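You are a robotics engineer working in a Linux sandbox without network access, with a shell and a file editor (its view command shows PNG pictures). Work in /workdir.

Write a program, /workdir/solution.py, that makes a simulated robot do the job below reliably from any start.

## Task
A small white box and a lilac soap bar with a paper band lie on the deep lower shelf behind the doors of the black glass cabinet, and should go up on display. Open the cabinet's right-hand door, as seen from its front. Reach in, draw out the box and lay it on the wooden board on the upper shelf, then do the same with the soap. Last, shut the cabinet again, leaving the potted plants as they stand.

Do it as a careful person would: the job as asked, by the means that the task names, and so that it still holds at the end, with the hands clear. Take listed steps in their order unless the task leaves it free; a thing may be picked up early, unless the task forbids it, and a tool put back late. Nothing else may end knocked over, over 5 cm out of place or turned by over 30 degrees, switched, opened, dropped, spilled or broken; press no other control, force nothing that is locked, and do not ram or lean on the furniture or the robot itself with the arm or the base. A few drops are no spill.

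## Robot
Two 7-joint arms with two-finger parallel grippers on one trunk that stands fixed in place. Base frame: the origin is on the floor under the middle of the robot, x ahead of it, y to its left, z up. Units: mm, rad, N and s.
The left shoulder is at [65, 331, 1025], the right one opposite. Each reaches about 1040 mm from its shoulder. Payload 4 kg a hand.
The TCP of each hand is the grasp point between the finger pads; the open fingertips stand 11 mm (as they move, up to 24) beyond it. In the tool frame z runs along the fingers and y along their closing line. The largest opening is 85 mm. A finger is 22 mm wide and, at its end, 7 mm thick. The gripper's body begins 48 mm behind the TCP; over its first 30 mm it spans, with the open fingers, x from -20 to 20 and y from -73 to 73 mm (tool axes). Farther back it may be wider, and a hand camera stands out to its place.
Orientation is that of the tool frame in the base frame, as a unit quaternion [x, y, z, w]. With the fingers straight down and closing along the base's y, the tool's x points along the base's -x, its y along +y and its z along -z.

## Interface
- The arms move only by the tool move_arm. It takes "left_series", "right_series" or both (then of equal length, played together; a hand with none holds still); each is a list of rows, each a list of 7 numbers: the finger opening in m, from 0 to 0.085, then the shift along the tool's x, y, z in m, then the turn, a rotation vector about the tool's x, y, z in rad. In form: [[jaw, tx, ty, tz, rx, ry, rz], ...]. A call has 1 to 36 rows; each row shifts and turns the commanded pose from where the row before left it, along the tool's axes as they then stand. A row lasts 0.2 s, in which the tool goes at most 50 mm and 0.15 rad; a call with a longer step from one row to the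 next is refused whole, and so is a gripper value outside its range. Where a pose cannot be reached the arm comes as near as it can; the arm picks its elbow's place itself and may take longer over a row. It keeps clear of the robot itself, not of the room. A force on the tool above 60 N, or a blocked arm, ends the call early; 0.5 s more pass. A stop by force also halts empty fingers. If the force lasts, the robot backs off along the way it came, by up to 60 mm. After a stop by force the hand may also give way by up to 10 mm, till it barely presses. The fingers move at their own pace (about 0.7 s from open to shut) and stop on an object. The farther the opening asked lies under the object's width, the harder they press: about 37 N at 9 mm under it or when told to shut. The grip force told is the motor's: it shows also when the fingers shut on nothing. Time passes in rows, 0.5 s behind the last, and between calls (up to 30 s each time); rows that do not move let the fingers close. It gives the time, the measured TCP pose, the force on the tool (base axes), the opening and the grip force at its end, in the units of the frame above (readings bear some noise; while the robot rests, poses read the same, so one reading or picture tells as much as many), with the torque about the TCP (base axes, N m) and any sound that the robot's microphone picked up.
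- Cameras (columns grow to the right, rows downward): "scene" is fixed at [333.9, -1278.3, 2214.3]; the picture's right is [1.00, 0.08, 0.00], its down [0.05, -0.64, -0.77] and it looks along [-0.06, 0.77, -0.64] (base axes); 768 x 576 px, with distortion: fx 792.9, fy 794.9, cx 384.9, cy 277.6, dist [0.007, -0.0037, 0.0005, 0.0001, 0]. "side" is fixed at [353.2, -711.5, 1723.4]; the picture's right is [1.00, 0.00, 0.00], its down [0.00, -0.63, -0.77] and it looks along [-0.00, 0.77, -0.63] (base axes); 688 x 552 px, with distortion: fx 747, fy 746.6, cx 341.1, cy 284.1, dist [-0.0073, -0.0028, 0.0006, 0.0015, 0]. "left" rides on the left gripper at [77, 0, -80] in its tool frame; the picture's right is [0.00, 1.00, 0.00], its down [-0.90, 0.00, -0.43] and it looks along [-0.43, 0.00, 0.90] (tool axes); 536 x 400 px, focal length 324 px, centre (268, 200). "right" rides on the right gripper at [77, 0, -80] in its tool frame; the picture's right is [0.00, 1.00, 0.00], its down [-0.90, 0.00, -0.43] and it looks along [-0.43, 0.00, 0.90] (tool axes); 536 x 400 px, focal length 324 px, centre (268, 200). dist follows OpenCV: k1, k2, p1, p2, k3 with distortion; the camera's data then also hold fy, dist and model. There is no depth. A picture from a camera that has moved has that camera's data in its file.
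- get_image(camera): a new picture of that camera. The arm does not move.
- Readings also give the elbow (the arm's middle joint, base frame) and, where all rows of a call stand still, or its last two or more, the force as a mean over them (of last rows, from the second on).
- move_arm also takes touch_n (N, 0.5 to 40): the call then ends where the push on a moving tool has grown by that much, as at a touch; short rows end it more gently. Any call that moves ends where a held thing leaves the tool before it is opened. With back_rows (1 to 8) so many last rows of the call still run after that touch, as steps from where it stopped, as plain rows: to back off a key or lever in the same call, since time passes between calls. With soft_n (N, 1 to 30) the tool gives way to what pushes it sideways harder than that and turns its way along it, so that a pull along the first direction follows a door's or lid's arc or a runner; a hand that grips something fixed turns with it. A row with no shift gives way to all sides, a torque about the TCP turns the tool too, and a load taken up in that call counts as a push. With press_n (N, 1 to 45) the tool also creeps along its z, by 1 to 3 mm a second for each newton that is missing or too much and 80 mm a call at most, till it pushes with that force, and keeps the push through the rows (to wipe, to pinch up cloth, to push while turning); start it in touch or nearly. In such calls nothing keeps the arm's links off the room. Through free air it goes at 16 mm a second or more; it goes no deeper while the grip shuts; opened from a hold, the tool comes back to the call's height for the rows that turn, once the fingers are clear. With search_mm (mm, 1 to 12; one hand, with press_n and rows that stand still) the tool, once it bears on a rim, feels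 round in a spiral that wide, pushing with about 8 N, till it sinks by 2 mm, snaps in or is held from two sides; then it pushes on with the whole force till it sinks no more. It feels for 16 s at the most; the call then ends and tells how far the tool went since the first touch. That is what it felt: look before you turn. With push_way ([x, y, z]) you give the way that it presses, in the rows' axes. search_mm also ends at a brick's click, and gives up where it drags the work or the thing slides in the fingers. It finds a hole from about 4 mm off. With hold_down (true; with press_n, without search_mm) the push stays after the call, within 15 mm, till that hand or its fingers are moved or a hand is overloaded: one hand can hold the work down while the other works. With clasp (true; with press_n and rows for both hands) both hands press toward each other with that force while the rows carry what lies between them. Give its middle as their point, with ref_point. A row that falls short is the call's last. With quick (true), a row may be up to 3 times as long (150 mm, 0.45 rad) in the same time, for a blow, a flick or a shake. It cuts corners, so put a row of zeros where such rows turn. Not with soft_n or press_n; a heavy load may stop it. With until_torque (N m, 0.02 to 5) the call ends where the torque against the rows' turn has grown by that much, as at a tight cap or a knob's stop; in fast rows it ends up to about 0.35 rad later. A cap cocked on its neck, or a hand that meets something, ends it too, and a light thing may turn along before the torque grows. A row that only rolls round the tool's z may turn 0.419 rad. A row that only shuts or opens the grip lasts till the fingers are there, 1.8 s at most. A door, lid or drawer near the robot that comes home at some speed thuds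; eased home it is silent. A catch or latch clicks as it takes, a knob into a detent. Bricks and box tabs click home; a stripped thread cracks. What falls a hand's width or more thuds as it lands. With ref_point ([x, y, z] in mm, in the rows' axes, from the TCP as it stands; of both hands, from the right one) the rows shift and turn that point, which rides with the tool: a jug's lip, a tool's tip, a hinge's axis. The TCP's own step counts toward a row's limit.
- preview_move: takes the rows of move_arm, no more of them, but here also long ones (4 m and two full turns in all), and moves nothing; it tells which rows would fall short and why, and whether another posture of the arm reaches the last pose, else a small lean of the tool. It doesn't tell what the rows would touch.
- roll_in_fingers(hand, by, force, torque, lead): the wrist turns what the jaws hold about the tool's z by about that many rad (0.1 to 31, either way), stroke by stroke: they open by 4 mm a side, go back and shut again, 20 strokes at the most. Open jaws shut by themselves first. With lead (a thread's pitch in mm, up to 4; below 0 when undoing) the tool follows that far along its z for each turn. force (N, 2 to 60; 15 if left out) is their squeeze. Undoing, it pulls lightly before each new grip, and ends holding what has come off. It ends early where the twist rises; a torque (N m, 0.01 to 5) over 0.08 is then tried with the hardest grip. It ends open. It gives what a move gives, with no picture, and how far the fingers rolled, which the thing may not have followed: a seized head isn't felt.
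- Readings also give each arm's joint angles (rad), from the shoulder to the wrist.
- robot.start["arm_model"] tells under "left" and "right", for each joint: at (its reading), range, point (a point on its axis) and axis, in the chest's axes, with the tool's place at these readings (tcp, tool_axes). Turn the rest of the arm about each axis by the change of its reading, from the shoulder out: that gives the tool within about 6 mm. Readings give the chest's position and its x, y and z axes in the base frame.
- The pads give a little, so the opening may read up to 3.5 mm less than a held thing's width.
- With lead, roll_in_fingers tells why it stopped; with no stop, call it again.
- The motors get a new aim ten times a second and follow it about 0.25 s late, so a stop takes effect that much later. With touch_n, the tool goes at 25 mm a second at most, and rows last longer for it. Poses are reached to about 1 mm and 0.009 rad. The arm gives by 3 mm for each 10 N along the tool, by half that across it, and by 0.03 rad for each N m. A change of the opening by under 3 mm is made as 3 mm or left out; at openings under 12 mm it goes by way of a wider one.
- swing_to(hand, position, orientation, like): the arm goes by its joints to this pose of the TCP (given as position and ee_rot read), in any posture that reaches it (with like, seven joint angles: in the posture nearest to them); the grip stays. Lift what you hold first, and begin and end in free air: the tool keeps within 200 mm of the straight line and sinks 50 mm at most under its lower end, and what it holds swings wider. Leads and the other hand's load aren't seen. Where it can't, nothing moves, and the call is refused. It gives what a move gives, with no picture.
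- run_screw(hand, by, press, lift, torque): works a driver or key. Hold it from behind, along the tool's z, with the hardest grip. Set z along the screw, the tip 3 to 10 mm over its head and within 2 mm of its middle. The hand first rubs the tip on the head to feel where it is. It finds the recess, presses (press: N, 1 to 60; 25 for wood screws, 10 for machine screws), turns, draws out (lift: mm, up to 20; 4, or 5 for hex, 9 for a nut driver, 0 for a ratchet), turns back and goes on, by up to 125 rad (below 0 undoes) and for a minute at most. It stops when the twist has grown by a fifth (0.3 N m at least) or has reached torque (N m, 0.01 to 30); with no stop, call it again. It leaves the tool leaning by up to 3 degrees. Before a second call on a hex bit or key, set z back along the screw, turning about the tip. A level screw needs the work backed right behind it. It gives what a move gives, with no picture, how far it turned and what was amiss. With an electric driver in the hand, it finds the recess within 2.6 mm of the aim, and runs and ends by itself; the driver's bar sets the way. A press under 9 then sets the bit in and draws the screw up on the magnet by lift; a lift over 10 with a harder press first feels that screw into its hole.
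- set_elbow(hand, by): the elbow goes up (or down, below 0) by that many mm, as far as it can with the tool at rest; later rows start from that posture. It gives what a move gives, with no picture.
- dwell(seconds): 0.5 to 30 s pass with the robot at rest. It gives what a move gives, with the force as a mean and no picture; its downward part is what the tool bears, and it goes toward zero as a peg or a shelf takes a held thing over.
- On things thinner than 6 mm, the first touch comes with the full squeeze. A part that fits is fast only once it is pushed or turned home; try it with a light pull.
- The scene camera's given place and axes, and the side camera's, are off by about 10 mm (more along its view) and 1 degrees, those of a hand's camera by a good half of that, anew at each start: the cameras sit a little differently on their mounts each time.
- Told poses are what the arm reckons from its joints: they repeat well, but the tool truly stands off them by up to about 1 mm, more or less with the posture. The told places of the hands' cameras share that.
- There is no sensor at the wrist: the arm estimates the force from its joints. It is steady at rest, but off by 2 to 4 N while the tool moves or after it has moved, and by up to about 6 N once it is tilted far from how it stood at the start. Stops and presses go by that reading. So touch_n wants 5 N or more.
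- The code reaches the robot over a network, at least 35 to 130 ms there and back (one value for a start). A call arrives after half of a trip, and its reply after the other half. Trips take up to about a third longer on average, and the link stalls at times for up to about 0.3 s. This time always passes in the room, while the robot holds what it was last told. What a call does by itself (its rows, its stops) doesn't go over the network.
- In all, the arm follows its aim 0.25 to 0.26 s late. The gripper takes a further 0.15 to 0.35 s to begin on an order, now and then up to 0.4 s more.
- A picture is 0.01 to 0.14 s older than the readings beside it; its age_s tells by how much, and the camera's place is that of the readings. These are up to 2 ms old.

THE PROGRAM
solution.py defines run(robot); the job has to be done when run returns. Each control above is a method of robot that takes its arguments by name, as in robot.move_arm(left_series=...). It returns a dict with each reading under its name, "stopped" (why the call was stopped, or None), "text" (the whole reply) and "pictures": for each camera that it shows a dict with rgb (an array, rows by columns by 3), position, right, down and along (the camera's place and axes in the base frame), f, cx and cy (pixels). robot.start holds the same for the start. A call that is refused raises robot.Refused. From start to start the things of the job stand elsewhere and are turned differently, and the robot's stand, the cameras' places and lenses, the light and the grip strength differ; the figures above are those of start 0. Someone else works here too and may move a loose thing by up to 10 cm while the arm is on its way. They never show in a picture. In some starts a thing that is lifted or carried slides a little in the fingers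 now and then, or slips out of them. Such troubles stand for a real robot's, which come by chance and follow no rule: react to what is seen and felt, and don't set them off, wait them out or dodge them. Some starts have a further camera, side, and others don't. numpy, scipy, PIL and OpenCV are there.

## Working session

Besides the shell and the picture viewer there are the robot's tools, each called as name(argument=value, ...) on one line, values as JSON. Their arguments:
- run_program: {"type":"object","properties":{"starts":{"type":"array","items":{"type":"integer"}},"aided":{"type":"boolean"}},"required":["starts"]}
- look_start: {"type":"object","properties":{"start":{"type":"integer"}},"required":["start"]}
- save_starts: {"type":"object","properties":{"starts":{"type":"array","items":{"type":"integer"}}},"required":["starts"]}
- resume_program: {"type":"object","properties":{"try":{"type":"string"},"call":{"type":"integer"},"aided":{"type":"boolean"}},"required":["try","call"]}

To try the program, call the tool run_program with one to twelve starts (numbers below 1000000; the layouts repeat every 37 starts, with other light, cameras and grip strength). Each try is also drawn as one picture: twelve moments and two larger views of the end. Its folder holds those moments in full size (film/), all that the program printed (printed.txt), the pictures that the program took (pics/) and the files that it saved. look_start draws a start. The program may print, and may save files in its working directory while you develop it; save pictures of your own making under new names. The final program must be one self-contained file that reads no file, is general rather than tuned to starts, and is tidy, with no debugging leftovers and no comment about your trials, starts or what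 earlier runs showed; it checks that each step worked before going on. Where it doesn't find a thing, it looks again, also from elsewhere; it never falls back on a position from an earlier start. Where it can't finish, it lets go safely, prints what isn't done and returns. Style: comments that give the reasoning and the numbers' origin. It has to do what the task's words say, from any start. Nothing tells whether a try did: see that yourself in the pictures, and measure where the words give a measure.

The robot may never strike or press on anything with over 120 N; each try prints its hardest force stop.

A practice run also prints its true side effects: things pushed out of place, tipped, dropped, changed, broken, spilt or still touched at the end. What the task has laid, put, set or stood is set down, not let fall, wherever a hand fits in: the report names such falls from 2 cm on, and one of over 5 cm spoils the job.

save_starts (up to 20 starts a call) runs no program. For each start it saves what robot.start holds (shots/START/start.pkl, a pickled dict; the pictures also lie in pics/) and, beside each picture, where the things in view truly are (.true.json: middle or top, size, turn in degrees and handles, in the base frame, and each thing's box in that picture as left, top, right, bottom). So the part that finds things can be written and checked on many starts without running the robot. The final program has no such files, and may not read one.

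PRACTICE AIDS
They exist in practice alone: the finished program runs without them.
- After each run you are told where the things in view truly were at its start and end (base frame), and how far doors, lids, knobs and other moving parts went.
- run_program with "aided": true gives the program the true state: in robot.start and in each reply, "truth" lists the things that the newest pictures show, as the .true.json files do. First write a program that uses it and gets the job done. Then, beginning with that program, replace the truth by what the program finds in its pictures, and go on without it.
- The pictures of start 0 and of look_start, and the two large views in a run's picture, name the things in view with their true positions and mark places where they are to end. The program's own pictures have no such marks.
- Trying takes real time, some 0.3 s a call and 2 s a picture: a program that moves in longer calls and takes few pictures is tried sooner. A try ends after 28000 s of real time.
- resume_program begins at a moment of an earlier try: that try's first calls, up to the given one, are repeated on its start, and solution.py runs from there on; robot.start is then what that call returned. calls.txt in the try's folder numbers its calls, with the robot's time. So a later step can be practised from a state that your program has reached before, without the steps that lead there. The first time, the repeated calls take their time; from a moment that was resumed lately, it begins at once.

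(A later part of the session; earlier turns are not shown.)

```bash
cd /workdir && cat p6_door.py p7_shelf.py
```

```text
from p4_body import *

OTHER = {"left": "right", "right": "left"}
BAR_HEADING, BAR_OPENING, BAR_BACK = np.radians(45), 24.0, 45.0


class Cell(Body):
    def __init__(self, robot):
        super().__init__(robot)
        self.cabinet, self.door, self.things, self.held = None, 0.0, {}, None
        self.way, self.bar_offset, self.at_door = None, np.zeros(3), None

    def balls(self, hand, q=None):
        q = self.joints(hand) if q is None else q
        at, radius = self.arms[hand].balls(q, np.array(HAND_BALLS + finger_balls(self.jaw[hand]), float))
        return at.reshape(-1, 3), np.tile(radius, len(at))

    def space(self, hand, opening=None, door=None, alone=False, touching=False):
        at, radius = self.balls(OTHER[hand])
        other = (at[:9], radius[:9]) if alone else (at, radius)
        leaf = self.cabinet.turned(self.door if door is None else door)
        opening = self.jaw[hand] if opening is None else opening
        solids = [(self.cabinet, np.concatenate([CABINET, FAR_HANDLE, ROOM])), (leaf, DOOR)]
        solids += [thing.solid(self.cabinet) for thing in self.things.values() if thing.centre is not None and thing is not self.held]
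        if touching:
            return Space(self.arms[hand], [], other, opening, touchable=solids)
        return Space(self.arms[hand], solids + [(leaf, NEAR_HANDLE)], other, opening, self.held.balls() if self.held else ())

    def make_way(self, hand, balls, doors=()):
        """Move an idle arm out of the room that the other arm and the door will sweep."""
        arm, here = self.arms[hand], self.joints(hand)
        swept = Space(arm, [(self.cabinet.turned(angle), np.concatenate([DOOR, NEAR_HANDLE])) for angle in doors], balls)
        if swept.clearance(here)[0] > 28:
            return
        goals = here + self.rng.normal(size=(1500, 7)) * self.rng.uniform(30, 400, (1500, 1)) / LEVER
        goals = np.clip(goals, arm.easy_low + 0.1, arm.easy_high - 0.1)
        goals = goals[self.space(hand).clearance(goals) > 30]
        goals = goals[swept.clearance(goals) > 30]
        if self.travel(self.space(hand), goals[np.argsort(sweep(goals, here))[:150]]) is None:
            raise Stuck(f"the {hand} arm finds no place to wait")

    def bar_pose(self, angle, way, back=0.0):
        """Tool poses that hold the handle's bar 11 mm inside the foremost corner of the pads."""
        pitch, up, rate = np.transpose(way)
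        leaf, heading = self.cabinet.turned(angle), np.clip(BAR_HEADING + rate * angle, -1.0, 1.0)
        corner = 24 * np.cos(pitch) + 11 * np.sin(pitch)
        place = HANDLE + self.bar_offset - level(heading) * (corner - 11 + back)[..., None] + np.multiply.outer(15 * np.sin(pitch) + 12, [0, 0, 1])
        return leaf.to_base(place), leaf.rot @ aimed(heading, pitch, up)

    def door_ways(self, widest, let_go):
        """Ways (pitch, camera side, turn in the fingers) that swing the door farthest, with their postures."""
        arm, grips = self.arms["right"], []
        for pitch in np.radians([0, 20, 35, 45, 55]):
            for up in (1, -1):
                grips += [np.r_[q, pitch, up, 0] for q in arm.postures(*self.bar_pose(0, (pitch, up, 0), BAR_BACK), 36)]
        grips = np.reshape(grips, (-1, 10))
        grips = grips[arm.easy(grips[:, :7]) & (self.space("right", BAR_OPENING, 0, alone=True).clearance(grips[:, :7]) > 15)]
        if not len(grips):
            raise Stuck("the handle is out of reach")
        grips = grips[self.rng.integers(len(grips), size=2500)]
        paths, ways, best = grips[:, None, :7], grips[:, 7:], None
        ways[:, 2] = self.rng.uniform(-1.8, 0.2, len(ways))
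        for angle in np.arange(0, widest + 0.01, np.radians(5)):
            space = self.space("right", 8.0, angle, alone=True, touching=True)
            q, good = arm.refine(paths[:, -1], *self.bar_pose(angle, ways), 8)
            good &= arm.easy(q) & (space.clearance(q) > (20 if angle > 0.2 else 5))
            paths, ways = np.concatenate([paths, q[:, None]], axis=1)[good], ways[good]
            if len(ways) < 4:
                break
            free = np.ones(len(ways), bool)
            if let_go:
                q, free = arm.refine(paths[:, -1], *self.bar_pose(angle, ways, BAR_BACK), 8)
                free &= arm.easy(q) & (space.clearance(q) > 20)
            if free.sum() >= 4:
                best = angle, paths[free], ways[free]
        if best is None:
            raise Stuck("the door can't be swung from here")
        return best

    def ease(self, axes):
        """Shift the grip point so that the force along these axes of the door dies down."""
        force = self.force("right") @ self.cabinet.turned(self.door).rot * axes
        self.bar_offset = self.bar_offset + 0.15 * (force - np.clip(force, -3, 3))

    def take_handle(self):
        self.grip("right", BAR_OPENING)
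        self.glide("right", *zip(self.bar_pose(self.door, self.way)), 5, touch_n=8)
        if not 5 < self.grip("right", 0) < 12:
            self.grip("right", BAR_OPENING)
            self.glide("right", *zip(self.bar_pose(self.door, self.way, BAR_BACK)))
            return False
        print("handle", self.width("right"), self.force("right"))  #DEV
        self.ease([1, 1, 1] if self.door == 0 else [0, 1, 1])
        self.at_door = "holding"
        return True

    def leave_handle(self):
        self.grip("right", BAR_OPENING)
        self.glide("right", *zip(self.bar_pose(self.door, self.way, BAR_BACK)), 15)
        self.at_door = self.joints("right")

    def swing_door(self, angle, step=3.0, **options):
        angles = np.linspace(self.door, angle, int(np.degrees(abs(angle - self.door)) / step) + 2)[1:]
        for part in np.array_split(angles, (len(angles) + 7) // 8):
            stopped = self.send("right", *map(np.array, zip(*(self.bar_pose(a, self.way) for a in part))), loaded=True, **options)
            self.door = part[-1]
            print("door %.1f" % np.degrees(self.door), (self.force("right") @ self.cabinet.turned(self.door).rot).round(1), self.width("right"), self.bar_offset.round(1), {k: v for k, v in self.now.items() if "sound" in k or "hear" in k})  #DEV
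            if stopped or self.width("right") < 4:
                return False
            self.ease([0, 1, 1])
        return True

    def open_door(self, let_go):
        widest, paths, ways = self.door_ways(np.radians(100 if let_go else 90), let_go)
        costs = 300 * np.abs(ways[:, 2])
        likely = np.argmin(costs + sweep(paths[:, 0], self.joints("right")))
        near = sweep(paths[:, 0], paths[likely, 0]) + 300 * np.abs(ways[:, 2] - ways[likely, 2]) < 250
        paths, ways, costs = paths[near], ways[near], costs[near]
        self.make_way("left", self.balls("right", paths[::len(paths) // 3 + 1, ::3].reshape(-1, 7)), np.linspace(0.2, widest, 7))
        self.jaw["right"] = BAR_OPENING
        k = self.travel(self.space("right"), paths[:, 0], costs)
        if k is None:
            raise Stuck("no way to the handle")
        self.way = ways[k]
        print("way", np.degrees(widest), self.way)  #DEV
        self.sight_handle()
        if not self.take_handle():
            raise Stuck("the handle was missed")
        if not (self.swing_door(np.radians(4), 1.0) and self.swing_door(widest)):
            raise Stuck("the door did not open")
        if let_go:
            self.leave_handle()

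    def shut_door(self):
        sweeps_through = self.balls("right", self.joints("right") if isinstance(self.at_door, str) else self.at_door)
        self.make_way("left", sweeps_through, np.linspace(0, self.door, 8))
        if not isinstance(self.at_door, str):
            self.jaw["right"] = BAR_OPENING
            if self.travel(self.space("right"), self.at_door[None]) is None or not self.take_handle():
                raise Stuck("the handle was missed")
        if not self.swing_door(np.radians(3)):
            raise Stuck("the door did not swing back")
        self.swing_door(np.radians(-1), 0.5, touch_n=10)
        self.door = 0.0
        self.leave_handle()
from p6_door import *

PITCH = np.radians(35)
GRIP_HEIGHT = 25.5


class Thing:
    def __init__(self, name, size, squeeze=0.0):
        self.name, self.size, self.squeeze = name, np.array(size, float), squeeze
        self.centre, self.yaw, self.in_hand = None, 0.0, None

    @property
    def foot(self):
        return self.centre[2] - self.size[2] / 2

    def solid(self, cabinet):
        half = self.size / 2
        return cabinet.turned(self.yaw, self.centre), np.array([[-half, half]]) + [0, 0, self.centre[2]]

    def distance(self, points):
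        return block_distance(points, self.centre, np.asarray(self.yaw), self.size)

    def balls(self):
        """Balls, in the tool frame, that cover the thing as it is held."""
        offset, skew = self.in_hand
        ring = outline(offset, np.asarray(skew), self.size - 20)
        return np.c_[ring @ aimed(0.0, PITCH), np.full(len(ring), 15.0)]


def on_tool(points, positions, axes):
    return points @ np.swapaxes(axes, -1, -2) + positions[..., None, :]


def backed(position, axes, distance):
    return position - axes[..., 2] * distance


class Draws(dict):
    """Random choices, thinned out together."""

    __getattr__, __setattr__ = dict.__getitem__, dict.__setitem__

    def keep(self, which):
        return Draws({name: values[which] for name, values in self.items()})


class Shelf(Cell):
    def __init__(self, robot):
        super().__init__(robot)
        self.box, self.soap = Thing("box", (100, 40, 26), 9.0), Thing("soap", (75, 50, 26), 22.0)
        self.board = Thing("board", (220, 140, 14))
        self.things = {thing.name: thing for thing in (self.box, self.soap, self.board)}

    def hand_room(self, hand, positions, axes, opening=60.0):
        """Quick test of tool poses (n, poses) in the cabinet's frame: the room left for hand and wrist."""
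        balls = np.array(HAND_BALLS + finger_balls(opening)[5::7] + finger_balls(opening)[6::7] + WRIST_BALLS, float)
        at = on_tool(balls[:, :3], positions, axes)
        fixed = np.concatenate([CABINET[4:], FAR_HANDLE])
        room = np.minimum(box_distance(at, fixed), box_distance(at @ about_z(self.door), DOOR)) - balls[:, 3]
        span = np.linalg.norm(at[..., -1, :] - self.cabinet.from_base(self.arms[hand].shoulder), axis=-1)
        return np.minimum(room.min(axis=-1), np.minimum(732 - span, span - 330)).min(axis=-1)

    def free_room(self, thing, points):
        """Room between points (..., n, 3) and the cabinet's walls, the plants and the other loose thing."""
        room = box_distance(points, CABINET[4:]).min(axis=-1)
        for other in (self.box, self.soap):
            if other is not thing and other.centre is not None:
                room = np.minimum(room, other.distance(points))
        return room

    def grasps(self, hand, thing, d, most_skew):
        count = len(d.cost)
        d.heading = self.rng.uniform(-1.1, 0.8, count)
        d.across = (self.rng.random(count) < 0.35) & (thing.size[0] < 78)
        d.skew = wrap(d.yaw - d.heading + d.across * np.pi / 2, np.pi)
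        d.along = self.rng.uniform(-0.3, -0.08, count) * np.where(d.across, thing.size[1], thing.size[0])
        d.opening = np.minimum(np.where(d.across, thing.size[0], thing.size[1]) + self.rng.uniform(12, 45, count), 85.0)
        d = d.keep(np.flatnonzero(np.abs(d.skew) < most_skew)[:4000])
        axes = aimed(d.heading, PITCH)
        at = d.centre + level(d.heading + d.skew) * d.along[:, None] + [0, 0, GRIP_HEIGHT - thing.size[2] / 2]
        fingers = on_tool(finger_points(d.opening), at, axes)
        own, others = block_distance(fingers, d.centre, d.yaw, thing.size), self.free_room(thing, fingers)
        d.grasp_at = np.stack([backed(at, axes, back) for back in (60, 30, 0)], axis=1)
        d.grasp_axes = np.stack([axes] * 3, axis=1)
        d.cost = d.cost + 900 * d.skew ** 2 + 0.06 * (d.along + 10) ** 2 + 150 / np.clip(own, 1, 12) + 150 / np.clip(others, 1, 12)
        d = d.keep((own > 3.5) & (others > 3.0))
        return self.fitting(hand, d, d.grasp_at, d.grasp_axes, 70.0)

    def fitting(self, hand, d, positions, axes, opening):
        room = self.hand_room(hand, positions, axes, opening)
        d.cost = d.cost + 400 / np.clip(room, 1, 30)
        return d.keep(room > 9)

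    def drags(self, hand, thing, d):
        count = len(d.cost)
        share = np.linspace(0, 1, 6)[:, None]
        centres = thing.centre + share * (d.dragged_to - thing.centre)[:, None]
        heading = self.rng.uniform(-0.9, 0.7, (count, 1)) + self.rng.normal(0, 0.2, (count, 1)) * share.T
        pitch = self.rng.choice([PITCH, 0.7 * PITCH], (count, 1))
        axes = aimed(heading, pitch)
        press = self.rng.uniform(-0.25, 0.25, (count, 1, 1)) * thing.size[0] * level(thing.yaw)
        at = centres + press + [0, 0, thing.size[2] / 2 - 2.0] - axes @ [-11.0, 0, tip_reach(0.0)]
        rest = self.free_room(thing, outline(thing.centre, np.asarray(thing.yaw), thing.size))
        room = self.free_room(thing, outline(centres[:, 1:], np.full((count, 5), thing.yaw), thing.size)).min(axis=1)
        d.drag_at = np.concatenate([backed(at[:, :1], axes[:, :1], 45), at[:, :1] + [0, 0, 8], at, at[:, -1:] + [0, 0, 14]], axis=1)
        d.drag_axes = axes[:, [0, 0, 0, 1, 2, 3, 4, 5, 5]]
        d.cost = d.cost + 110 + 0.25 * np.linalg.norm(d.dragged_to - thing.centre, axis=1) + 100 / np.clip(room, 2, 15) + 0.5 * np.linalg.norm(press[:, 0], axis=1)
        d = d.keep(room > min(4.0, rest - 1))
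        return self.fitting(hand, d, d.drag_at[:, ::2], d.drag_axes[:, ::2], 0.0)

    def turned_by_push(self, thing, d, share):
        """Middles and turns of a thing whose one end is pushed sideways, so that it wheels round its other end."""
        pivot = -0.59 * thing.size[0] * d.end[:, None, None]
        yaw = thing.yaw + d.angle[:, None] * share
        return d.dragged_to[:, None] + pivot * (level(np.asarray(thing.yaw)) - level(yaw)), yaw

    def pushes(self, hand, thing, d):
        count = len(d.cost)
        centres, yaw = self.turned_by_push(thing, d, np.array([0, 0, 0.25, 0.5, 0.75, 1, 1]))
        inward = yaw + (np.sign(d.angle) * d.end)[:, None] * np.pi / 2
        heading = self.rng.uniform(-0.9, 0.7, (count, 1)) + 0 * yaw
        axes, slant = aimed(heading, PITCH), wrap(inward - heading)
        off = thing.size[1] / 2 + 7 * np.abs(np.sin(slant)) + [12, 0, 0, 0, 0, 0, 6]
        edge = centres + level(yaw) * (d.end * (thing.size[0] / 2 - 12))[:, None, None] - level(inward) * off[..., None]
        at = edge - level(heading) * (axes @ [11.0, 0, tip_reach(0.0)] * level(heading)).sum(axis=-1, keepdims=True)
        at[..., 2] = thing.foot + GRIP_HEIGHT + 0.5
        fingers = on_tool(finger_points(0.0), at, axes)
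        room = np.minimum(self.free_room(thing, fingers).min(axis=1), self.free_room(thing, outline(centres[:, 2:6], yaw[:, 2:6], thing.size)).min(axis=1))
        d.push_at = np.concatenate([backed(at[:, :1], axes[:, :1], 55), at, backed(at[:, -1:], axes[:, -1:], 50)], axis=1)
        d.push_axes = axes[:, [0, 0, 1, 2, 3, 4, 5, 6, 6]]
        d.cost = d.cost + 140 + 60 * np.abs(d.angle) + 150 / np.clip(room, 1, 15) + 20 * np.abs(slant).max(axis=1)
        d = d.keep((room > 3) & (np.abs(slant).max(axis=1) < 1.2) & (block_distance(fingers, centres, yaw, thing.size).min(axis=1) > -2))
        return self.fitting(hand, d, d.push_at[:, ::2], d.push_axes[:, ::2], 0.0)

    def in_base(self, positions, axes):
        return self.cabinet.to_base(positions), self.cabinet.rot @ axes

    def next_stroke(self, hand, thing, most_skew):
        """The cheapest chain of drag, push and grasp that the arm can do; gives its first step."""
        found = []
        for drag, push in ((False, False), (True, False), (False, True), (True, True)):
            count = 20000 if drag or push else 8000
            if found and min(f[0] for f in found) < 70 + 130 * drag + 170 * push:
                continue
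            d = Draws(cost=np.zeros(count), dragged_to=np.tile(thing.centre, (count, 1)), end=self.rng.choice([-1.0, 1.0], count))
            if drag:
                spot = self.rng.uniform((110 if thing.foot < UPPER - 5 else 150, 60), (300, 260), (count, 2))
                d.dragged_to[:, :2] += (spot - thing.centre[:2]) * np.sqrt(self.rng.uniform(0.02, 1, (count, 1)))
            d.angle = push * self.rng.uniform(0.15, 1.0, count) * self.rng.choice([-1, 1], count)
            d.centre, d.yaw = (values[:, 0] for values in self.turned_by_push(thing, d, np.ones(1)))
            d = self.grasps(hand, thing, d, most_skew if not (drag or push) else 0.6 * most_skew)
            if drag or push:
                d = d.keep(np.tile(np.argsort(d.cost), 6)[:2500])
            d = self.pushes(hand, thing, d) if push else d
            d = self.drags(hand, thing, d) if drag else d
            kinds = ["drag"] * drag + ["push"] * push + ["grasp"]
            for k in np.argsort(d.cost)[:25]:
                strokes = [self.in_base(d[kind + "_at"][k], d[kind + "_axes"][k]) for kind in kinds]
                spaces = [self.space(hand, d.opening[k] if kind == "grasp" else 0.0, touching=True) for kind in kinds]
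                if all(len(self.entries(space, *stroke, 6.0)) > 1 for space, stroke in zip(spaces, strokes)):
                    found.append((d.cost[k], kinds, strokes[0], d.keep(k)))
                    break
        print("  plans", [(round(f[0]), f[1]) for f in found])  #DEV
        if not found:
            return None, None, None
        _, kinds, stroke, draw = min(found, key=lambda f: f[0])
        print("  chosen", kinds, "to", draw.dragged_to.round(), "angle %.0f heading %.0f skew %.0f along %.0f open %.0f" % (np.degrees(draw.angle), np.degrees(draw.heading), np.degrees(draw.skew), draw.along, draw.opening), "across" * int(draw.across))  #DEV
        return kinds[0], stroke, draw

    def go_near(self, hand, spot, spread, pitch=PITCH):
        """Bring the tool to a place (u, v, z) in the cabinet's frame, give or take a spread, pointing in."""
        d = Draws(off=self.rng.uniform(-1, 1, (400, 4)))
        d.at, d.axes = (spot + d.off[:, :3] * spread)[:, None], aimed(0.6 * d.off[:, 3:], pitch)
        d.cost = 8 * (d.off ** 2).sum(axis=1) + 20 * np.abs(d.off[:, 3] * 0.6 - self.heading(hand))
        d = self.fitting(hand, d, d.at, d.axes, self.jaw[hand])
        d = d.keep(np.argsort(d.cost)[:40][::-1][::3][::-1])
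        if not len(d.cost) or self.reach(self.space(hand), *self.in_base(d.at, d.axes), room=10.0) is None:
            raise Stuck("the hand finds no way into the cabinet")

    def heading(self, hand):
        along = self.pose(hand)[1][:, 2] @ self.cabinet.rot
        return np.arctan2(along[1], along[0])

    def survey(self, hand, upper):
        if upper:
            self.go_near(hand, (-30, 180, 1175), (30, 40, 15), np.radians(25))
        else:
            self.go_near(hand, (100, 170, 870), (30, 30, 15), np.radians(27))
        self.look(hand)

    def clamp(self, hand, thing, width):
        """Shut the fingers step by step till they squeeze as hard as the thing needs."""
        self.grip(hand, width + 1.0)
        while self.squeeze(hand) < thing.squeeze - 3 and self.jaw[hand] > width - 9:
            self.grip(hand, self.jaw[hand] - max(3.2, (thing.squeeze - self.squeeze(hand)) / 3.3 + 1))
        print("  clamp", self.jaw[hand], self.width(hand), self.squeeze(hand))  #DEV
        return self.holds(hand, width)

    def holds(self, hand, width):
        return self.squeeze(hand) > 3 and width - 4 < self.width(hand) < width + 8

    def pick(self, hand, thing):
        for attempt in range(12):
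            if thing.centre is None:
                self.seek(hand, thing)
            kind, stroke, draw = self.next_stroke(hand, thing, np.radians(14 + attempt))
            if kind is None:
                continue
            self.jaw[hand] = draw.opening if kind == "grasp" else 0.0
            seen = thing.centre, thing.yaw
            if self.reach(self.space(hand), stroke[0][None], stroke[1][None], self.space(hand, touching=True), 6.0) is None:
                continue
            self.grip(hand, self.jaw[hand])
            self.look(hand)
            if thing.centre is None or np.linalg.norm(thing.centre - seen[0]) > 6 or abs(wrap(thing.yaw - seen[1], np.pi)) > 0.08:
                continue
            positions, axes = stroke[0] + self.cabinet.rot @ (thing.centre - seen[0]), stroke[1]
            if kind != "grasp":
                stopped = self.glide(hand, positions[1:2], axes[1:2], 8, touch_n=7) or self.glide(hand, positions[2:], axes[2:], 8)
                self.shift(hand, -self.aim[hand][1][:, 2] * (45 if kind == "drag" or stopped else 1))
                self.look(hand)
                print("  after", kind, thing.centre, np.degrees(thing.yaw), "meant", draw.dragged_to if kind == "drag" else (draw.centre, np.degrees(draw.yaw)))  #DEV
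                continue
            width = thing.size[0 if draw.across else 1]
            if not self.glide(hand, positions[2:], axes[2:], 8, touch_n=7) and self.clamp(hand, thing, width):
                skew = wrap(thing.yaw - draw.heading + draw.across * np.pi / 2, np.pi) * 0.5 - draw.across * np.pi / 2
                thing.in_hand = np.array([-draw.along, 0, thing.size[2] / 2 - GRIP_HEIGHT]), skew
                if not self.shift(hand, [0, 0, 22], 8) and self.holds(hand, width):
                    self.held, thing.held_width = thing, width
                    return
            self.grip(hand, draw.opening)
            self.glide(hand, positions[:1], axes[:1])
            self.look(hand)
        raise Stuck(f"the {thing.name} could not be gripped")

    def spots(self, hand, thing, in_hand, opening):
        """Ways to lay a held thing wholly on the board."""
        board, count = self.board, 3000
        d = Draws(heading=self.rng.uniform(-1.0, 0.6, count), cost=np.zeros(count))
        d.centre = board.centre + np.c_[self.rng.uniform(-1, 1, (count, 2)) * (board.size[:2] / 2 - 25), np.zeros(count)] @ about_z(board.yaw).T
        d.centre[:, 2], d.yaw = BOARD_TOP + thing.size[2] / 2, d.heading + in_hand[1]
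        ring = outline(d.centre, d.yaw, thing.size)
        inset = (board.size[:2] / 2 - np.abs((ring - board.centre) @ about_z(board.yaw))[..., :2]).min(axis=(1, 2))
        axes = aimed(d.heading, PITCH)
        at = d.centre - level(d.heading) * in_hand[0][0] - [0, 0, in_hand[0][2]]
        way_in = np.concatenate([ring, ring - 50 * level(d.heading)[:, None], on_tool(finger_points(opening), at, axes)], axis=1)
        room = self.free_room(thing, way_in)
        d.at = np.stack([at + [0, 0, 20] - 30 * level(d.heading), at + [0, 0, 16], at, backed(at, axes, 55)], axis=1)
        d.axes = np.stack([axes] * 4, axis=1)
        d.cost = 250 / np.clip(inset + 2, 1, 18) + 150 / np.clip(room, 1, 18) + 0.5 * np.maximum(130 - d.centre[:, 0], 0)
        d = d.keep((inset > 2) & (room > 4) & (d.centre[:, 0] > 100))
        return self.fitting(hand, d, d.at, d.axes, opening)

    def lay(self, hand, thing):
        opening = min(85.0, thing.held_width + 16)
        for _ in range(4):
            d = self.spots(hand, thing, thing.in_hand, opening)
            if thing is self.box:
                later = self.spots(hand, self.soap, (np.array([12.0, 0, -12.5]), 0.0), 66.0)
                later = later.keep(np.argsort(later.cost)[:150])
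                spare = block_distance(np.stack([later.centre, later.centre - 50 * level(later.heading)], axis=1), d.centre[:, None], d.yaw[:, None], thing.size)
                d.cost = d.cost + (later.cost + 4 * np.maximum(58 - spare, 0)).min(axis=1, initial=999)
            d = d.keep(np.argsort(d.cost)[:36:3])
            positions, axes = self.in_base(d.at, d.axes)
            k = self.reach(self.space(hand), positions, axes, self.space(hand, opening, touching=True), 6.0, 18.0) if len(d.cost) else None
            if k is None:
                continue
            seen = self.board.centre, self.board.yaw
            self.look(hand)
            if np.linalg.norm(self.board.centre - seen[0]) > 8 or abs(wrap(self.board.yaw - seen[1], np.pi)) > 0.08:
                continue
            print("  lay at", d.centre[k].round(), np.degrees(d.yaw[k]).round(), "cost", d.cost[k].round())  #DEV
            self.glide(hand, positions[k, 1:2], axes[k, 1:2], 12)
            self.shift(hand, [0, 0, -17.5], 4, touch_n=6)
            print("  down", self.force(hand), self.cabinet.from_base(self.pose(hand)[0]))  #DEV
            self.grip(hand, opening)
            self.held, thing.centre, thing.yaw = None, d.centre[k], d.yaw[k]
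            self.glide(hand, positions[k, 3:], axes[k, 3:], 12)
            self.look(hand)
            return
        raise Stuck(f"no place on the board for the {thing.name}")

    def carry_up(self, hand, thing):
        ahead = thing.in_hand[0][0] + thing.size[0] / 2
        edge = min(80.0, outline(self.board.centre, np.asarray(self.board.yaw), self.board.size)[:, 0].min())
        self.go_near(hand, (edge - ahead - 25, 170, LOWER + 65), (6, 50, 8))
        self.go_near(hand, (edge - ahead - 25, 170, 1150), (6, 50, 15))
        self.look(hand)

    def better_hand(self):
        d = Draws(cost=np.zeros(300))
        d.at = self.rng.uniform((200, 80, 769), (330, 240, 769), (300, 3))[:, None]
        d.at[::2, 0, 2] = BOARD_TOP + 40
        d.axes = aimed(self.rng.uniform(-0.9, 0.7, (300, 1)), PITCH)
        counts = {}
        for hand, arm in self.arms.items():
            space = self.space(hand, 60.0, np.radians(85), alone=True, touching=True)
            postures = [arm.postures(at[0], axes[0], 12) for at, axes in zip(*self.in_base(d.at, d.axes))]
            counts[hand] = sum(np.any(arm.easy(q) & (space.clearance(q) > 8)) for q in postures)
        print("coverage", counts)  #DEV
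        return "right" if counts["right"] > 1.15 * counts["left"] else "left"

    def job(self):
        hand = self.better_hand()
        self.open_door(let_go=hand == "right")
        self.survey(hand, upper=True)
        for thing in (self.box, self.soap):
            self.survey(hand, upper=False)
            self.pick(hand, thing)
            print("picked", thing.name, self.now["t"])  #DEV
            self.carry_up(hand, thing)
            self.lay(hand, thing)
            print("laid", thing.name, thing.centre, np.degrees(thing.yaw), self.now["t"])  #DEV
        self.shut_door()
```

```bash
cd /workdir && cat aided.py fake.py t_fake.py dev.py solution.py lay.py viz.py; python3 lay.py
```

```text
import pickle,time
from p7_shelf import *
from dev import true_cab,things_of
class Aided(Shelf):
    def __init__(s,robot):
        super().__init__(robot);s.cabinet=true_cab(things_of(robot.start['truth']));s.shots=[]
    def shot(s,hand,tag):
        r=s.robot.get_image(camera=hand)
        s.shots.append(dict(tag=tag,hand=hand,pic=r['pictures'][hand],truth=things_of(r['truth']),pose=s.pose(hand),width=s.width(hand),held=s.held and (s.held.name,s.held.in_hand),door=s.door,cab=(*s.cabinet.origin[:2],s.cabinet.yaw),q={h:s.joints(h) for h in s.arms}))
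        return things_of(r['truth'])
    def sight_handle(s): s.shot('right','handle')
    def look(s,hand):
        for t in s.shot(hand,'look'):
            n=t['name'].split()[-1]
            if n in s.things and s.things[n] is not s.held:
                c=s.cabinet.from_base(t['centre']);th=s.things[n]
                foot=min((LOWER,UPPER,BOARD_TOP),key=lambda z:abs(z-c[2]+th.size[2]/2));c[2]=foot+th.size[2]/2
                th.centre,th.yaw=c,wrap(np.radians(t['yaw'])-s.cabinet.yaw,np.pi)
    def seek(s,hand,thing): s.survey(hand,False)
"""Kinematic stand-in for the robot: pinv tracking, no physics."""
import viz,json
from p3_plan import *
class Fake:
    class Refused(Exception): pass
    def __init__(s,k):
        s.start=viz.load(k);s.start['truth']=viz.truth(k);s.now=dict(s.start);s.arms={h:Arm(s.start,h) for h in ('left','right')};s.trace=[];s.calls=0
        for h in s.arms: s.set(h,np.array(s.start[h+'_joint angles']))
        s.start=dict(s.now)
    def set(s,h,q):
        p,R=s.arms[h].pose(q);s.now[h+'_joint angles']=q;s.now[h+'_position']=p;s.now[h+'_ee_rot']=Rotation.from_matrix(R).as_quat()
        s.trace.append((h,q))
    def move_arm(s,left_series=None,right_series=None,**k):
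        h='left' if left_series else 'right';rows=np.array(left_series or right_series);a=s.arms[h];q=np.array(s.now[h+'_joint angles']);p,R=a.pose(q)
        assert len(rows)<=36 and np.linalg.norm(rows[:,1:4],axis=1).max()<=.05 and np.linalg.norm(rows[:,4:],axis=1).max()<=.15,rows
        for r in rows:
            d=R@r[1:4]*500
            for i in range(2):
                p=p+d;R=R@turn(r[4:]/2);q=a.refine(q,p,R)[0][0]
            s.set(h,q)
        s.now[h+'_width']=rows[-1,0]*1000;s.now['t']+=.2*len(rows)+.6;s.calls+=1
        return dict(s.now)
    def set_elbow(s,hand,by):
        a=s.arms[hand];q=np.array(s.now[hand+'_joint angles']);p,R=a.pose(q);z=a.elbow(q)[0,2]+by
        for i in range(400):
            if abs(a.elbow(q)[0,2]-z)<5: break
            n=np.linalg.svd(a.jacobian(q)[2][0])[2][6]
            n*=np.sign((a.elbow(q+n*.001)-a.elbow(q))[0,2]*by)
            q2,ok=a.refine(q+n*.02,p,R)
            if not ok[0] or (a.elbow(q2)-a.elbow(q))[0,2]*by<=0: break
            q=q2[0];s.set(hand,q)
        s.now['t']+=1+i*.04;s.calls+=1
        return dict(s.now)
    def preview_move(s,**k): return {}
    def get_image(s,camera): return dict(s.now)
    def dwell(s,seconds): return dict(s.now)

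import lay
from aided import *
class FakeAided(Aided):
    """things follow the plan ideally"""
    def __init__(s,robot,k):
        super().__init__(robot);s.true={}
        for n,x in lay.layout(k)[1].items(): s.true[n]=[np.array([x[0],x[1],1056. if n=='board' else 756.]),x[2]]
        s.pending=None
    def sight_handle(s): pass
    def look(s,hand):
        if s.pending and len(s.log)>s.pending[3]+0 and s.pending[4]==1:
            n,c,y=s.pending[:3];s.true[n]=[c,y];s.pending=None
        elif s.pending: s.pending[4]+=1;s.pending[3]=len(s.log)
        for n,(c,y) in s.true.items():
            t=s.things[n]
            if t is s.held or (t.centre is not None and n!='board' and t.centre[2]>1000): continue
            t.centre,t.yaw=c.copy(),y
    def next_stroke(s,hand,thing,skew):
        t=time.time();kind,stroke,d=super().next_stroke(hand,thing,skew);s.plan_time=getattr(s,'plan_time',0)+time.time()-t
        s.pending=None
        if kind=='drag': s.pending=[thing.name,d.dragged_to.copy(),thing.yaw,0,0]
        if kind=='push': s.pending=[thing.name,d.centre.copy(),d.yaw,0,0]
        s.kinds=getattr(s,'kinds','')+(kind or '?')[0]
        return kind,stroke,d
    def grip(s,hand,opening):
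        super().grip(hand,opening)
        if opening==0 and hand=='right' and s.way is not None and s.cabinet.from_base(s.pose(hand)[0])[0]<0: s.now['right_width']=8.
        return s.width(hand)
    def width(s,hand):
        if getattr(s,'way',None) is not None and hand=='right' and s.jaw[hand]==0 and s.cabinet.from_base(s.pose(hand)[0])[0]<10: return 8.
        return super().width(hand)
    def clamp(s,hand,thing,width): s.grip(hand,width);return True
    def holds(s,hand,width): return True
import sys,fake,time,io,contextlib,traceback
ks=[int(k) for k in sys.argv[1:] if k!='-v'] or range(37)
for k in ks:
    r=fake.Fake(k);c=fake.FakeAided(r,k);t=time.time();buf=io.StringIO();res='ok'
    try:
        with contextlib.redirect_stdout(sys.stdout if '-v' in sys.argv else buf): c.job()
    except fake.Stuck as e: res='STUCK '+str(e)
    except Exception: res=traceback.format_exc()
    o=buf.getvalue();open(f'tmp/fake{k}.txt','w').write(o)
    print(k,res,'sim %.0f'%r.now['t'],'calls',r.calls,'cpu %.0f'%(time.time()-t),'plan %.0f'%getattr(c,'plan_time',0),getattr(c,'kinds',''),'elbows',o.count('elbow'),'paths',o.count('  path'),'miss',o.count('rows'),[l for l in o.split('\n') if l.startswith(('cover','way'))],flush=True)
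import pickle,time,os
from p2_world import *
np.set_printoptions(precision=3,suppress=True,linewidth=170)
def true_cab(things):
    d=[t for t in things if 'near door' in t['name']][0]
    p=np.array(d['pivot'][:2]);c=np.array(d['centre'][:2])
    a=np.arctan2(*(c-p)[::-1])-np.arctan2(168,6)-np.radians(d['now'])
    return Frame(p[0],p[1],np.radians(np.round(np.degrees(a)/15)*15))
def things_of(tr):
    if isinstance(tr,dict): tr=tr.get('things',tr)
    return tr
class Dev:
    def __init__(s,robot):
        s.robot=robot;s.r=robot.start;s.arms={h:Arm(robot.start,h) for h in ('left','right')};s.rng=np.random.default_rng(0)
        s.cab=true_cab(things_of(robot.start['truth']));s.door=0;s.shots=[]
    def q(s,h): return np.array(s.r[h+'_joint angles'])
    def space(s,h,**k):
        o='left' if h=='right' else 'right'
        at,r=s.arms[o].balls(s.q(o),np.array(HAND_BALLS+finger_balls(85),float))
        return Space(s.arms[h],[(s.cab,np.concatenate([CABINET,FAR_HANDLE,ROOM])),(s.cab.turned(s.door),np.concatenate([DOOR,NEAR_HANDLE]))],(at[0],r),**k)
    def swing(s,h,q):
        p,R=s.arms[h].pose(q);t0=s.r['t'];q0=s.q(h);w=time.time()
        s.r=s.robot.swing_to(hand=h,position=p.tolist(),orientation=Rotation.from_matrix(R).as_quat().tolist(),like=q.tolist())
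        print('swing',h,'dq',np.abs(q-q0).max().round(2),'err',s.q(h)-q,'dt %.1f'%(s.r['t']-t0),'wall %.1f'%(time.time()-w),s.r['stopped'],np.array(s.r[h+'_position'])-p)
    def go(s,h,p,R):
        sp=s.space(h);Q=s.arms[h].postures(p,R)
        if len(Q): c=sp.clearance(Q);Q=Q[c>min(30,c.max()-5)]
        if not len(Q) or c.max()<8: print('no posture');return False
        t=time.time();path=find_path(sp,s.q(h),Q,s.rng)
        if path is None: print('no path');return False
        print('path',len(path),'%.1f'%(time.time()-t))
        for q in path[1:]:
            try: s.swing(h,q)
            except s.robot.Refused as e: print('REFUSED',e);return False
        return True
    def look(s,h,eye,at,up=(0,0,1)):
        eye,at=s.cab.to_base(eye),s.cab.to_base(at)
        C=tool_axes(at-eye,s.cab.rot@up)@turn([0,0.4456,0])
        if s.go(h,eye-C@[77,0,-80],C): s.snap(h)
    def snap(s,h):
        p=s.robot.get_image(camera=h)['pictures'][h];p['reading']={k:v for k,v in s.r.items() if k not in('pictures','text')};p['hand']=h;s.shots.append(p)
        pickle.dump(s.shots,open('shots.pkl','wb'))
import sys,pickle,time;sys.path.insert(0,'/workdir')
from aided import *
def run(robot):
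    c=Aided(robot)
    try: c.job()
    finally:
        pickle.dump(c.log,open('log.pkl','wb'));pickle.dump(c.shots,open('shots.pkl','wb'))
import viz,numpy as np
from dev import *
def layout(k):
    T=viz.truth(k);cab=true_cab(T);o={}
    for n in ('box','soap','board'):
        t=[t for t in T if n in t['name']]
        if t:
            t=t[0];c=cab.from_base(t['centre']);o[n]=(c[0],c[1],np.radians((t['yaw']-round(np.degrees(cab.yaw))+90)%180-90))
    return cab,o
if __name__=='__main__':
  for k in range(37):
    cab,o=layout(k)
    print(k,cab.origin[:2],int(round(np.degrees(cab.yaw))),*['%s %3d %3d %4d'%(n,x[0],x[1],round(np.degrees(x[2]))) for n,x in o.items()],sep=' | ')
  for k in range(37):
    s=viz.load(k);print(k,np.array(s['left_joint angles']).round(1),np.array(s['right_joint angles']).round(1))
import numpy as np,cv2,pickle,json,glob
from PIL import Image
from kin import *
def load(s): return pickle.load(open(f'shots/{s}/start.pkl','rb'))
def truth(s):
    T={}
    for f in glob.glob(f'shots/{s}/pics/*.true.json'):
        for t in json.load(open(f))['things']: T[(t['name'],tuple(t['centre']))]=t
    return list(T.values())
def cabpose(things):
    d=[t for t in things if 'near door' in t['name']][0]
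    p=np.array(d['pivot'][:2]);c=np.array(d['centre'][:2])
    a=np.arctan2(*(c-p)[::-1])-np.arctan2(168,6)-np.radians(d['now'])
    a=np.radians(np.round(np.degrees(a)/15)*15)
    return np.array([p[0],p[1],a])
def c2b(cab,X):
    X=np.asarray(X,float);c,s=np.cos(cab[2]),np.sin(cab[2])
    return X@np.array([[c,s,0],[-s,c,0],[0,0,1]])+[cab[0],cab[1],0]
def b2c(cab,X):
    X=np.asarray(X,float)-[cab[0],cab[1],0];c,s=np.cos(cab[2]),np.sin(cab[2])
    return X@np.array([[c,-s,0],[s,c,0],[0,0,1]])
def proj(p,X):
    d=np.asarray(X,float)-p['position'];z=d@p['along'];x=d@p['right']/z;y=d@p['down']/z
    if 'dist' in p:
        k1,k2,p1,p2,k3=p['dist'];r=x*x+y*y;g=1+k1*r+k2*r*r
        x,y=x*g+2*p1*x*y+p2*(r+2*x*x),y*g+p1*(r+2*y*y)+2*p2*x*y
    return np.stack([p['cx']+p['f']*x,p['cy']+p.get('fy',p['f'])*y],-1),z
def canvas(p,k=2): return cv2.resize(np.ascontiguousarray(p['rgb']),None,fx=k,fy=k,interpolation=cv2.INTER_CUBIC)
def line(im,p,a,b,col=(255,0,0),k=2):
    X=np.linspace(a,b,30);uv,z=proj(p,X);uv=uv[z>30]*k
    if len(uv)>1: cv2.polylines(im,[np.round((np.clip(uv,-5000,5000)-.5)*16).astype(np.int32)],False,col,1,cv2.LINE_AA,4)
def boxedges(lo,hi):
    E=[]
    for ax in range(3):
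        o=[i for i in range(3) if i!=ax]
        for a in (lo,hi):
            for b in (lo,hi):
                p=np.array(lo,float);p[o[0]]=a[o[0]];p[o[1]]=b[o[1]];q=p.copy();q[ax]=hi[ax];E.append((p,q))
    return E
0 | [ 473. -166.] | 0 | box 267 200  -52 | soap 281  88   87 | board 259 127  -52
1 | [664. 217.] | 45 | box 300 219  -28 | soap 276  99   71 | board 275 130   68
2 | [523. -16.] | 0 | box 241 216    0 | soap 258  95    8 | board 153 131   24
3 | [ 473. -166.] | 0 | box 261 216    0 | soap 254 125   -8 | board 160 125  -55
4 | [523. -16.] | 0 | box 232 230  -22 | soap 247 130  -90 | board 241 141   86
5 | [ 523. -216.] | 0 | box 261 235  -50 | soap 262 116   73 | board 216 160   34
6 | [ 423. -416.] | 0 | box 280 223  -40 | soap 262  87   75 | board 145 110   -2
7 | [664.   5.] | 45 | box 282 229  -22 | soap 282 134   25 | board 152  62    2
8 | [523. -16.] | 0 | box 291 213   88 | soap 306  96   20 | board 244 160  -22
9 | [629.  40.] | 45 | box 280 210   63 | soap 309  89  -41 | board 217 159   82
10 | [ 573. -266.] | 0 | box 269 216    0 | soap 236 131   30 | board 245 157   16
11 | [ 523. -216.] | 0 | box 252 225  -77 | soap 225 100  -32 | board 143 131  -40
12 | [ 523. -216.] | 0 | box 252 209  -31 | soap 237  94   48 | board 114 112   86
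13 | [ 523. -216.] | 0 | box 298 221   82 | soap 321 110   45 | board 259 167   -1
14 | [664.   5.] | 45 | box 272 226   44 | soap 294 118   47 | board 142  89    7
15 | [ 573. -266.] | 0 | box 217 213    1 | soap 227 142   18 | board 227 155  -28
16 | [664. 217.] | 45 | box 262 215    0 | soap 302 101  -57 | board 292  74    4
17 | [ 523. -216.] | 0 | box 271 210   14 | soap 236 100  -71 | board 204 117   26
18 | [ 473. -166.] | 0 | box 232 205   -5 | soap 197  90   54 | board 253 135   77
19 | [629.  40.] | 45 | box 286 228   44 | soap 301 113   18 | board 115 112   80
20 | [664.   5.] | 45 | box 270 234  -66 | soap 304 102   10 | board 137 116   69
21 | [ 523. -216.] | 0 | box 282 207  -47 | soap 250 106    0 | board 254 175   -9
22 | [664.   5.] | 45 | box 262 198   -1 | soap 294 116   23 | board 150 113  -81
23 | [664. 217.] | 45 | box 316 211   13 | soap 313 120   65 | board 296 184   -3
24 | [664.  76.] | 45 | box 321 224  -21 | soap 305 125    2 | board 198  84   14
25 | [664.  76.] | 45 | box 302 222   70 | soap 276 115  -80 | board 243 118  -52
26 | [664.   5.] | 45 | box 309 220   69 | soap 306 112   -4 | board 159 177  -26
27 | [664.  76.] | 45 | box 257 202  -48 | soap 270  86   73 | board 239 166   27
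28 | [664.   5.] | 45 | box 242 215  -38 | soap 273  86   13 | board 139 147  -16
29 | [664.   5.] | 45 | box 297 221   67 | soap 321 111  -76 | board 161 118   62
30 | [664.   5.] | 45 | box 280 216    0 | soap 296 114   54 | board 222 142   14
31 | [ 573. -266.] | 0 | box 277 216    0 | soap 255 131  -53 | board 265 127  -68
32 | [664.  76.] | 45 | box 258 215    0 | soap 270 118  -83 | board 241  95   10
33 | [664.   5.] | 45 | box 275 236   75 | soap 250 108  -17 | board 185 138  -81
34 | [ 523. -416.] | 0 | box 300 215   70 | soap 270  88  -15 | board 245 157  -26
35 | [ 573. -266.] | 0 | box 301 213  -27 | soap 299  98   -4 | board 262 119   85
36 | [ 423. -416.] | 0 | box 293 216    0 | soap 275 133   43 | board 220 194    3
0 [ 1.4  0.3  1.8  1.3 -0.3  1.9 -2.7] [0.5 0.  0.  1.3 0.  1.8 2.6]
1 [ 1.  -0.4  0.4  1.4  0.1  2.   2.6] [ 0.9  0.5 -0.1  0.6  0.1  2.   2.2]
2 [ 1.8 -0.3  1.   1.4  0.2  1.9  2.4] [ 0.7  0.3 -0.   1.   0.   1.9  2.4]
3 [ 0.   0.2 -0.5  1.1  0.1  1.9  2.7] [ 0.5  0.1 -0.1  1.1  0.   2.   2.6]
4 [ 1.1 -0.1  0.6  1.4  0.1  1.8  2.6] [ 0.7  0.6  0.   0.5 -0.   2.   2.5]
5 [ 2.  -0.5  1.2  1.3  0.5  2.   2.5] [ 0.6 -0.   0.1  1.3  0.   1.8  2.7]
6 [-1.9 -0.4 -1.3  1.6 -0.4  1.7 -2.6] [-1.3 -0.2 -0.7  1.3 -0.2  2.  -2.6]
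7 [ 0.6 -0.   0.1  1.3  0.   1.8  2.7] [ 0.5  0.1 -0.1  1.1  0.   1.9  2.6]
8 [-1.2  0.4 -1.8  1.3  0.4  1.9  2.6] [ 0.7  0.3 -0.   1.   0.   1.9  2.4]
9 [ 0.6  1.9  0.2  2.2  0.  -1.4  2.4] [ 0.6  0.2 -0.1  1.   0.   2.   2.5]
10 [ 0.6  0.2 -0.1  1.1  0.   1.9  2.5] [ 1.7 -0.1  1.1  1.3  0.1  1.9  2.5]
11 [ 1.3  0.3  1.9  1.3 -0.3  1.9 -2.7] [ 1.9 -0.2  1.1  1.4  0.2  1.9  2.4]
12 [ 0.6  0.1 -0.   1.2  0.   1.8  2.5] [ 1.7 -0.2  1.   1.3  0.2  1.9  2.5]
13 [ 0.4  0.3 -0.2  0.9  0.1  1.9  2.6] [ 1.9 -0.2  1.1  1.3  0.2  1.9  2.4]
14 [ 0.7  2.   0.7  1.2 -0.2 -0.8  2. ] [ 0.6  0.2 -0.1  1.   0.   2.   2.5]
15 [ 0.7  0.3 -0.   1.   0.   1.9  2.4] [ 0.6 -0.   0.1  1.3  0.   1.8  2.7]
16 [-0.3 -0.   0.1  1.3  0.   1.8 -2.8] [ 0.9  0.5  0.1  0.6 -0.   2.   2.3]
17 [ 0.6  0.1 -0.1  1.2  0.   1.8  2.5] [ 0.5  0.1 -0.1  1.2  0.   1.8  2.6]
18 [ 1.9 -0.4  1.2  1.3  0.4  1.9  2.6] [ 0.5  0.1 -0.1  1.2  0.   1.8  2.6]
19 [ 0.6  1.9  0.3  2.2  0.  -1.4  2.4] [ 0.6  0.2 -0.   1.1  0.   1.9  2.5]
20 [ 1.   2.1  0.8  1.6 -0.4 -1.1  1.7] [ 0.6  0.2 -0.   1.1  0.   1.9  2.5]
21 [-1.3  0.4 -1.7  1.6  0.4  1.6  2.7] [ 0.5  0.1 -0.   1.1  0.   1.9  2.6]
22 [0.5 0.  0.  1.2 0.  2.  2.7] [ 0.6  0.1 -0.   1.2  0.   1.8  2.6]
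23 [-0.9 -0.2 -0.4  1.4 -0.1  2.  -2.7] [ 0.9  0.5  0.1  0.7 -0.1  2.   2.3]
24 [-1.1  0.3 -1.6  1.6  0.3  1.6  2.6] [ 0.6  0.2 -0.1  1.1  0.   1.9  2.5]
25 [-1.7 -0.5 -1.2  1.6 -0.5  1.8 -2.6] [ 0.6  0.2 -0.   1.1  0.   1.9  2.5]
26 [ 0.6  2.   0.2  1.9 -0.3 -1.7  2.4] [ 0.5  0.1 -0.2  1.1  0.   1.9  2.5]
27 [ 0.9 -0.1  0.7  1.4  0.1  1.8  3. ] [ 0.8  0.3  0.1  0.9 -0.   1.9  2.4]
28 [ 0.5  2.   0.2  1.9 -0.2 -1.7  2.6] [ 0.6  0.1 -0.   1.1  0.   1.8  2.5]
29 [ 0.7  2.   0.8  1.2 -0.2 -0.8  2. ] [0.6 0.1 0.  1.2 0.  1.8 2.5]
30 [ 0.7  2.   0.8  1.2 -0.2 -0.8  2. ] [ 0.6  0.2 -0.   1.1  0.   1.9  2.5]
31 [ 0.7  0.3 -0.   1.   0.   1.9  2.4] [ 1.5 -0.2  0.8  1.4  0.2  1.9  2.5]
32 [ 0.7 -0.1  0.2  1.3  0.   2.   2.7] [ 0.6  0.5 -0.1  0.6  0.1  2.   2.5]
33 [ 0.7  2.   0.8  1.2 -0.2 -0.8  2. ] [ 0.6  0.2 -0.   1.1  0.   1.9  2.5]
34 [ 0.8  0.4  0.   0.8 -0.   2.   2.3] [-0.4 -0.1 -0.   1.4 -0.   1.8 -2.7]
35 [ 0.7  0.3 -0.   1.   0.   1.9  2.4] [ 1.9 -0.4  1.1  1.4  0.4  1.9  2.5]
36 [ 1.3  0.3  1.9  1.3 -0.3  1.9 -2.7] [-0.4 -0.1 -0.   1.4  0.   1.8 -2.7]
```

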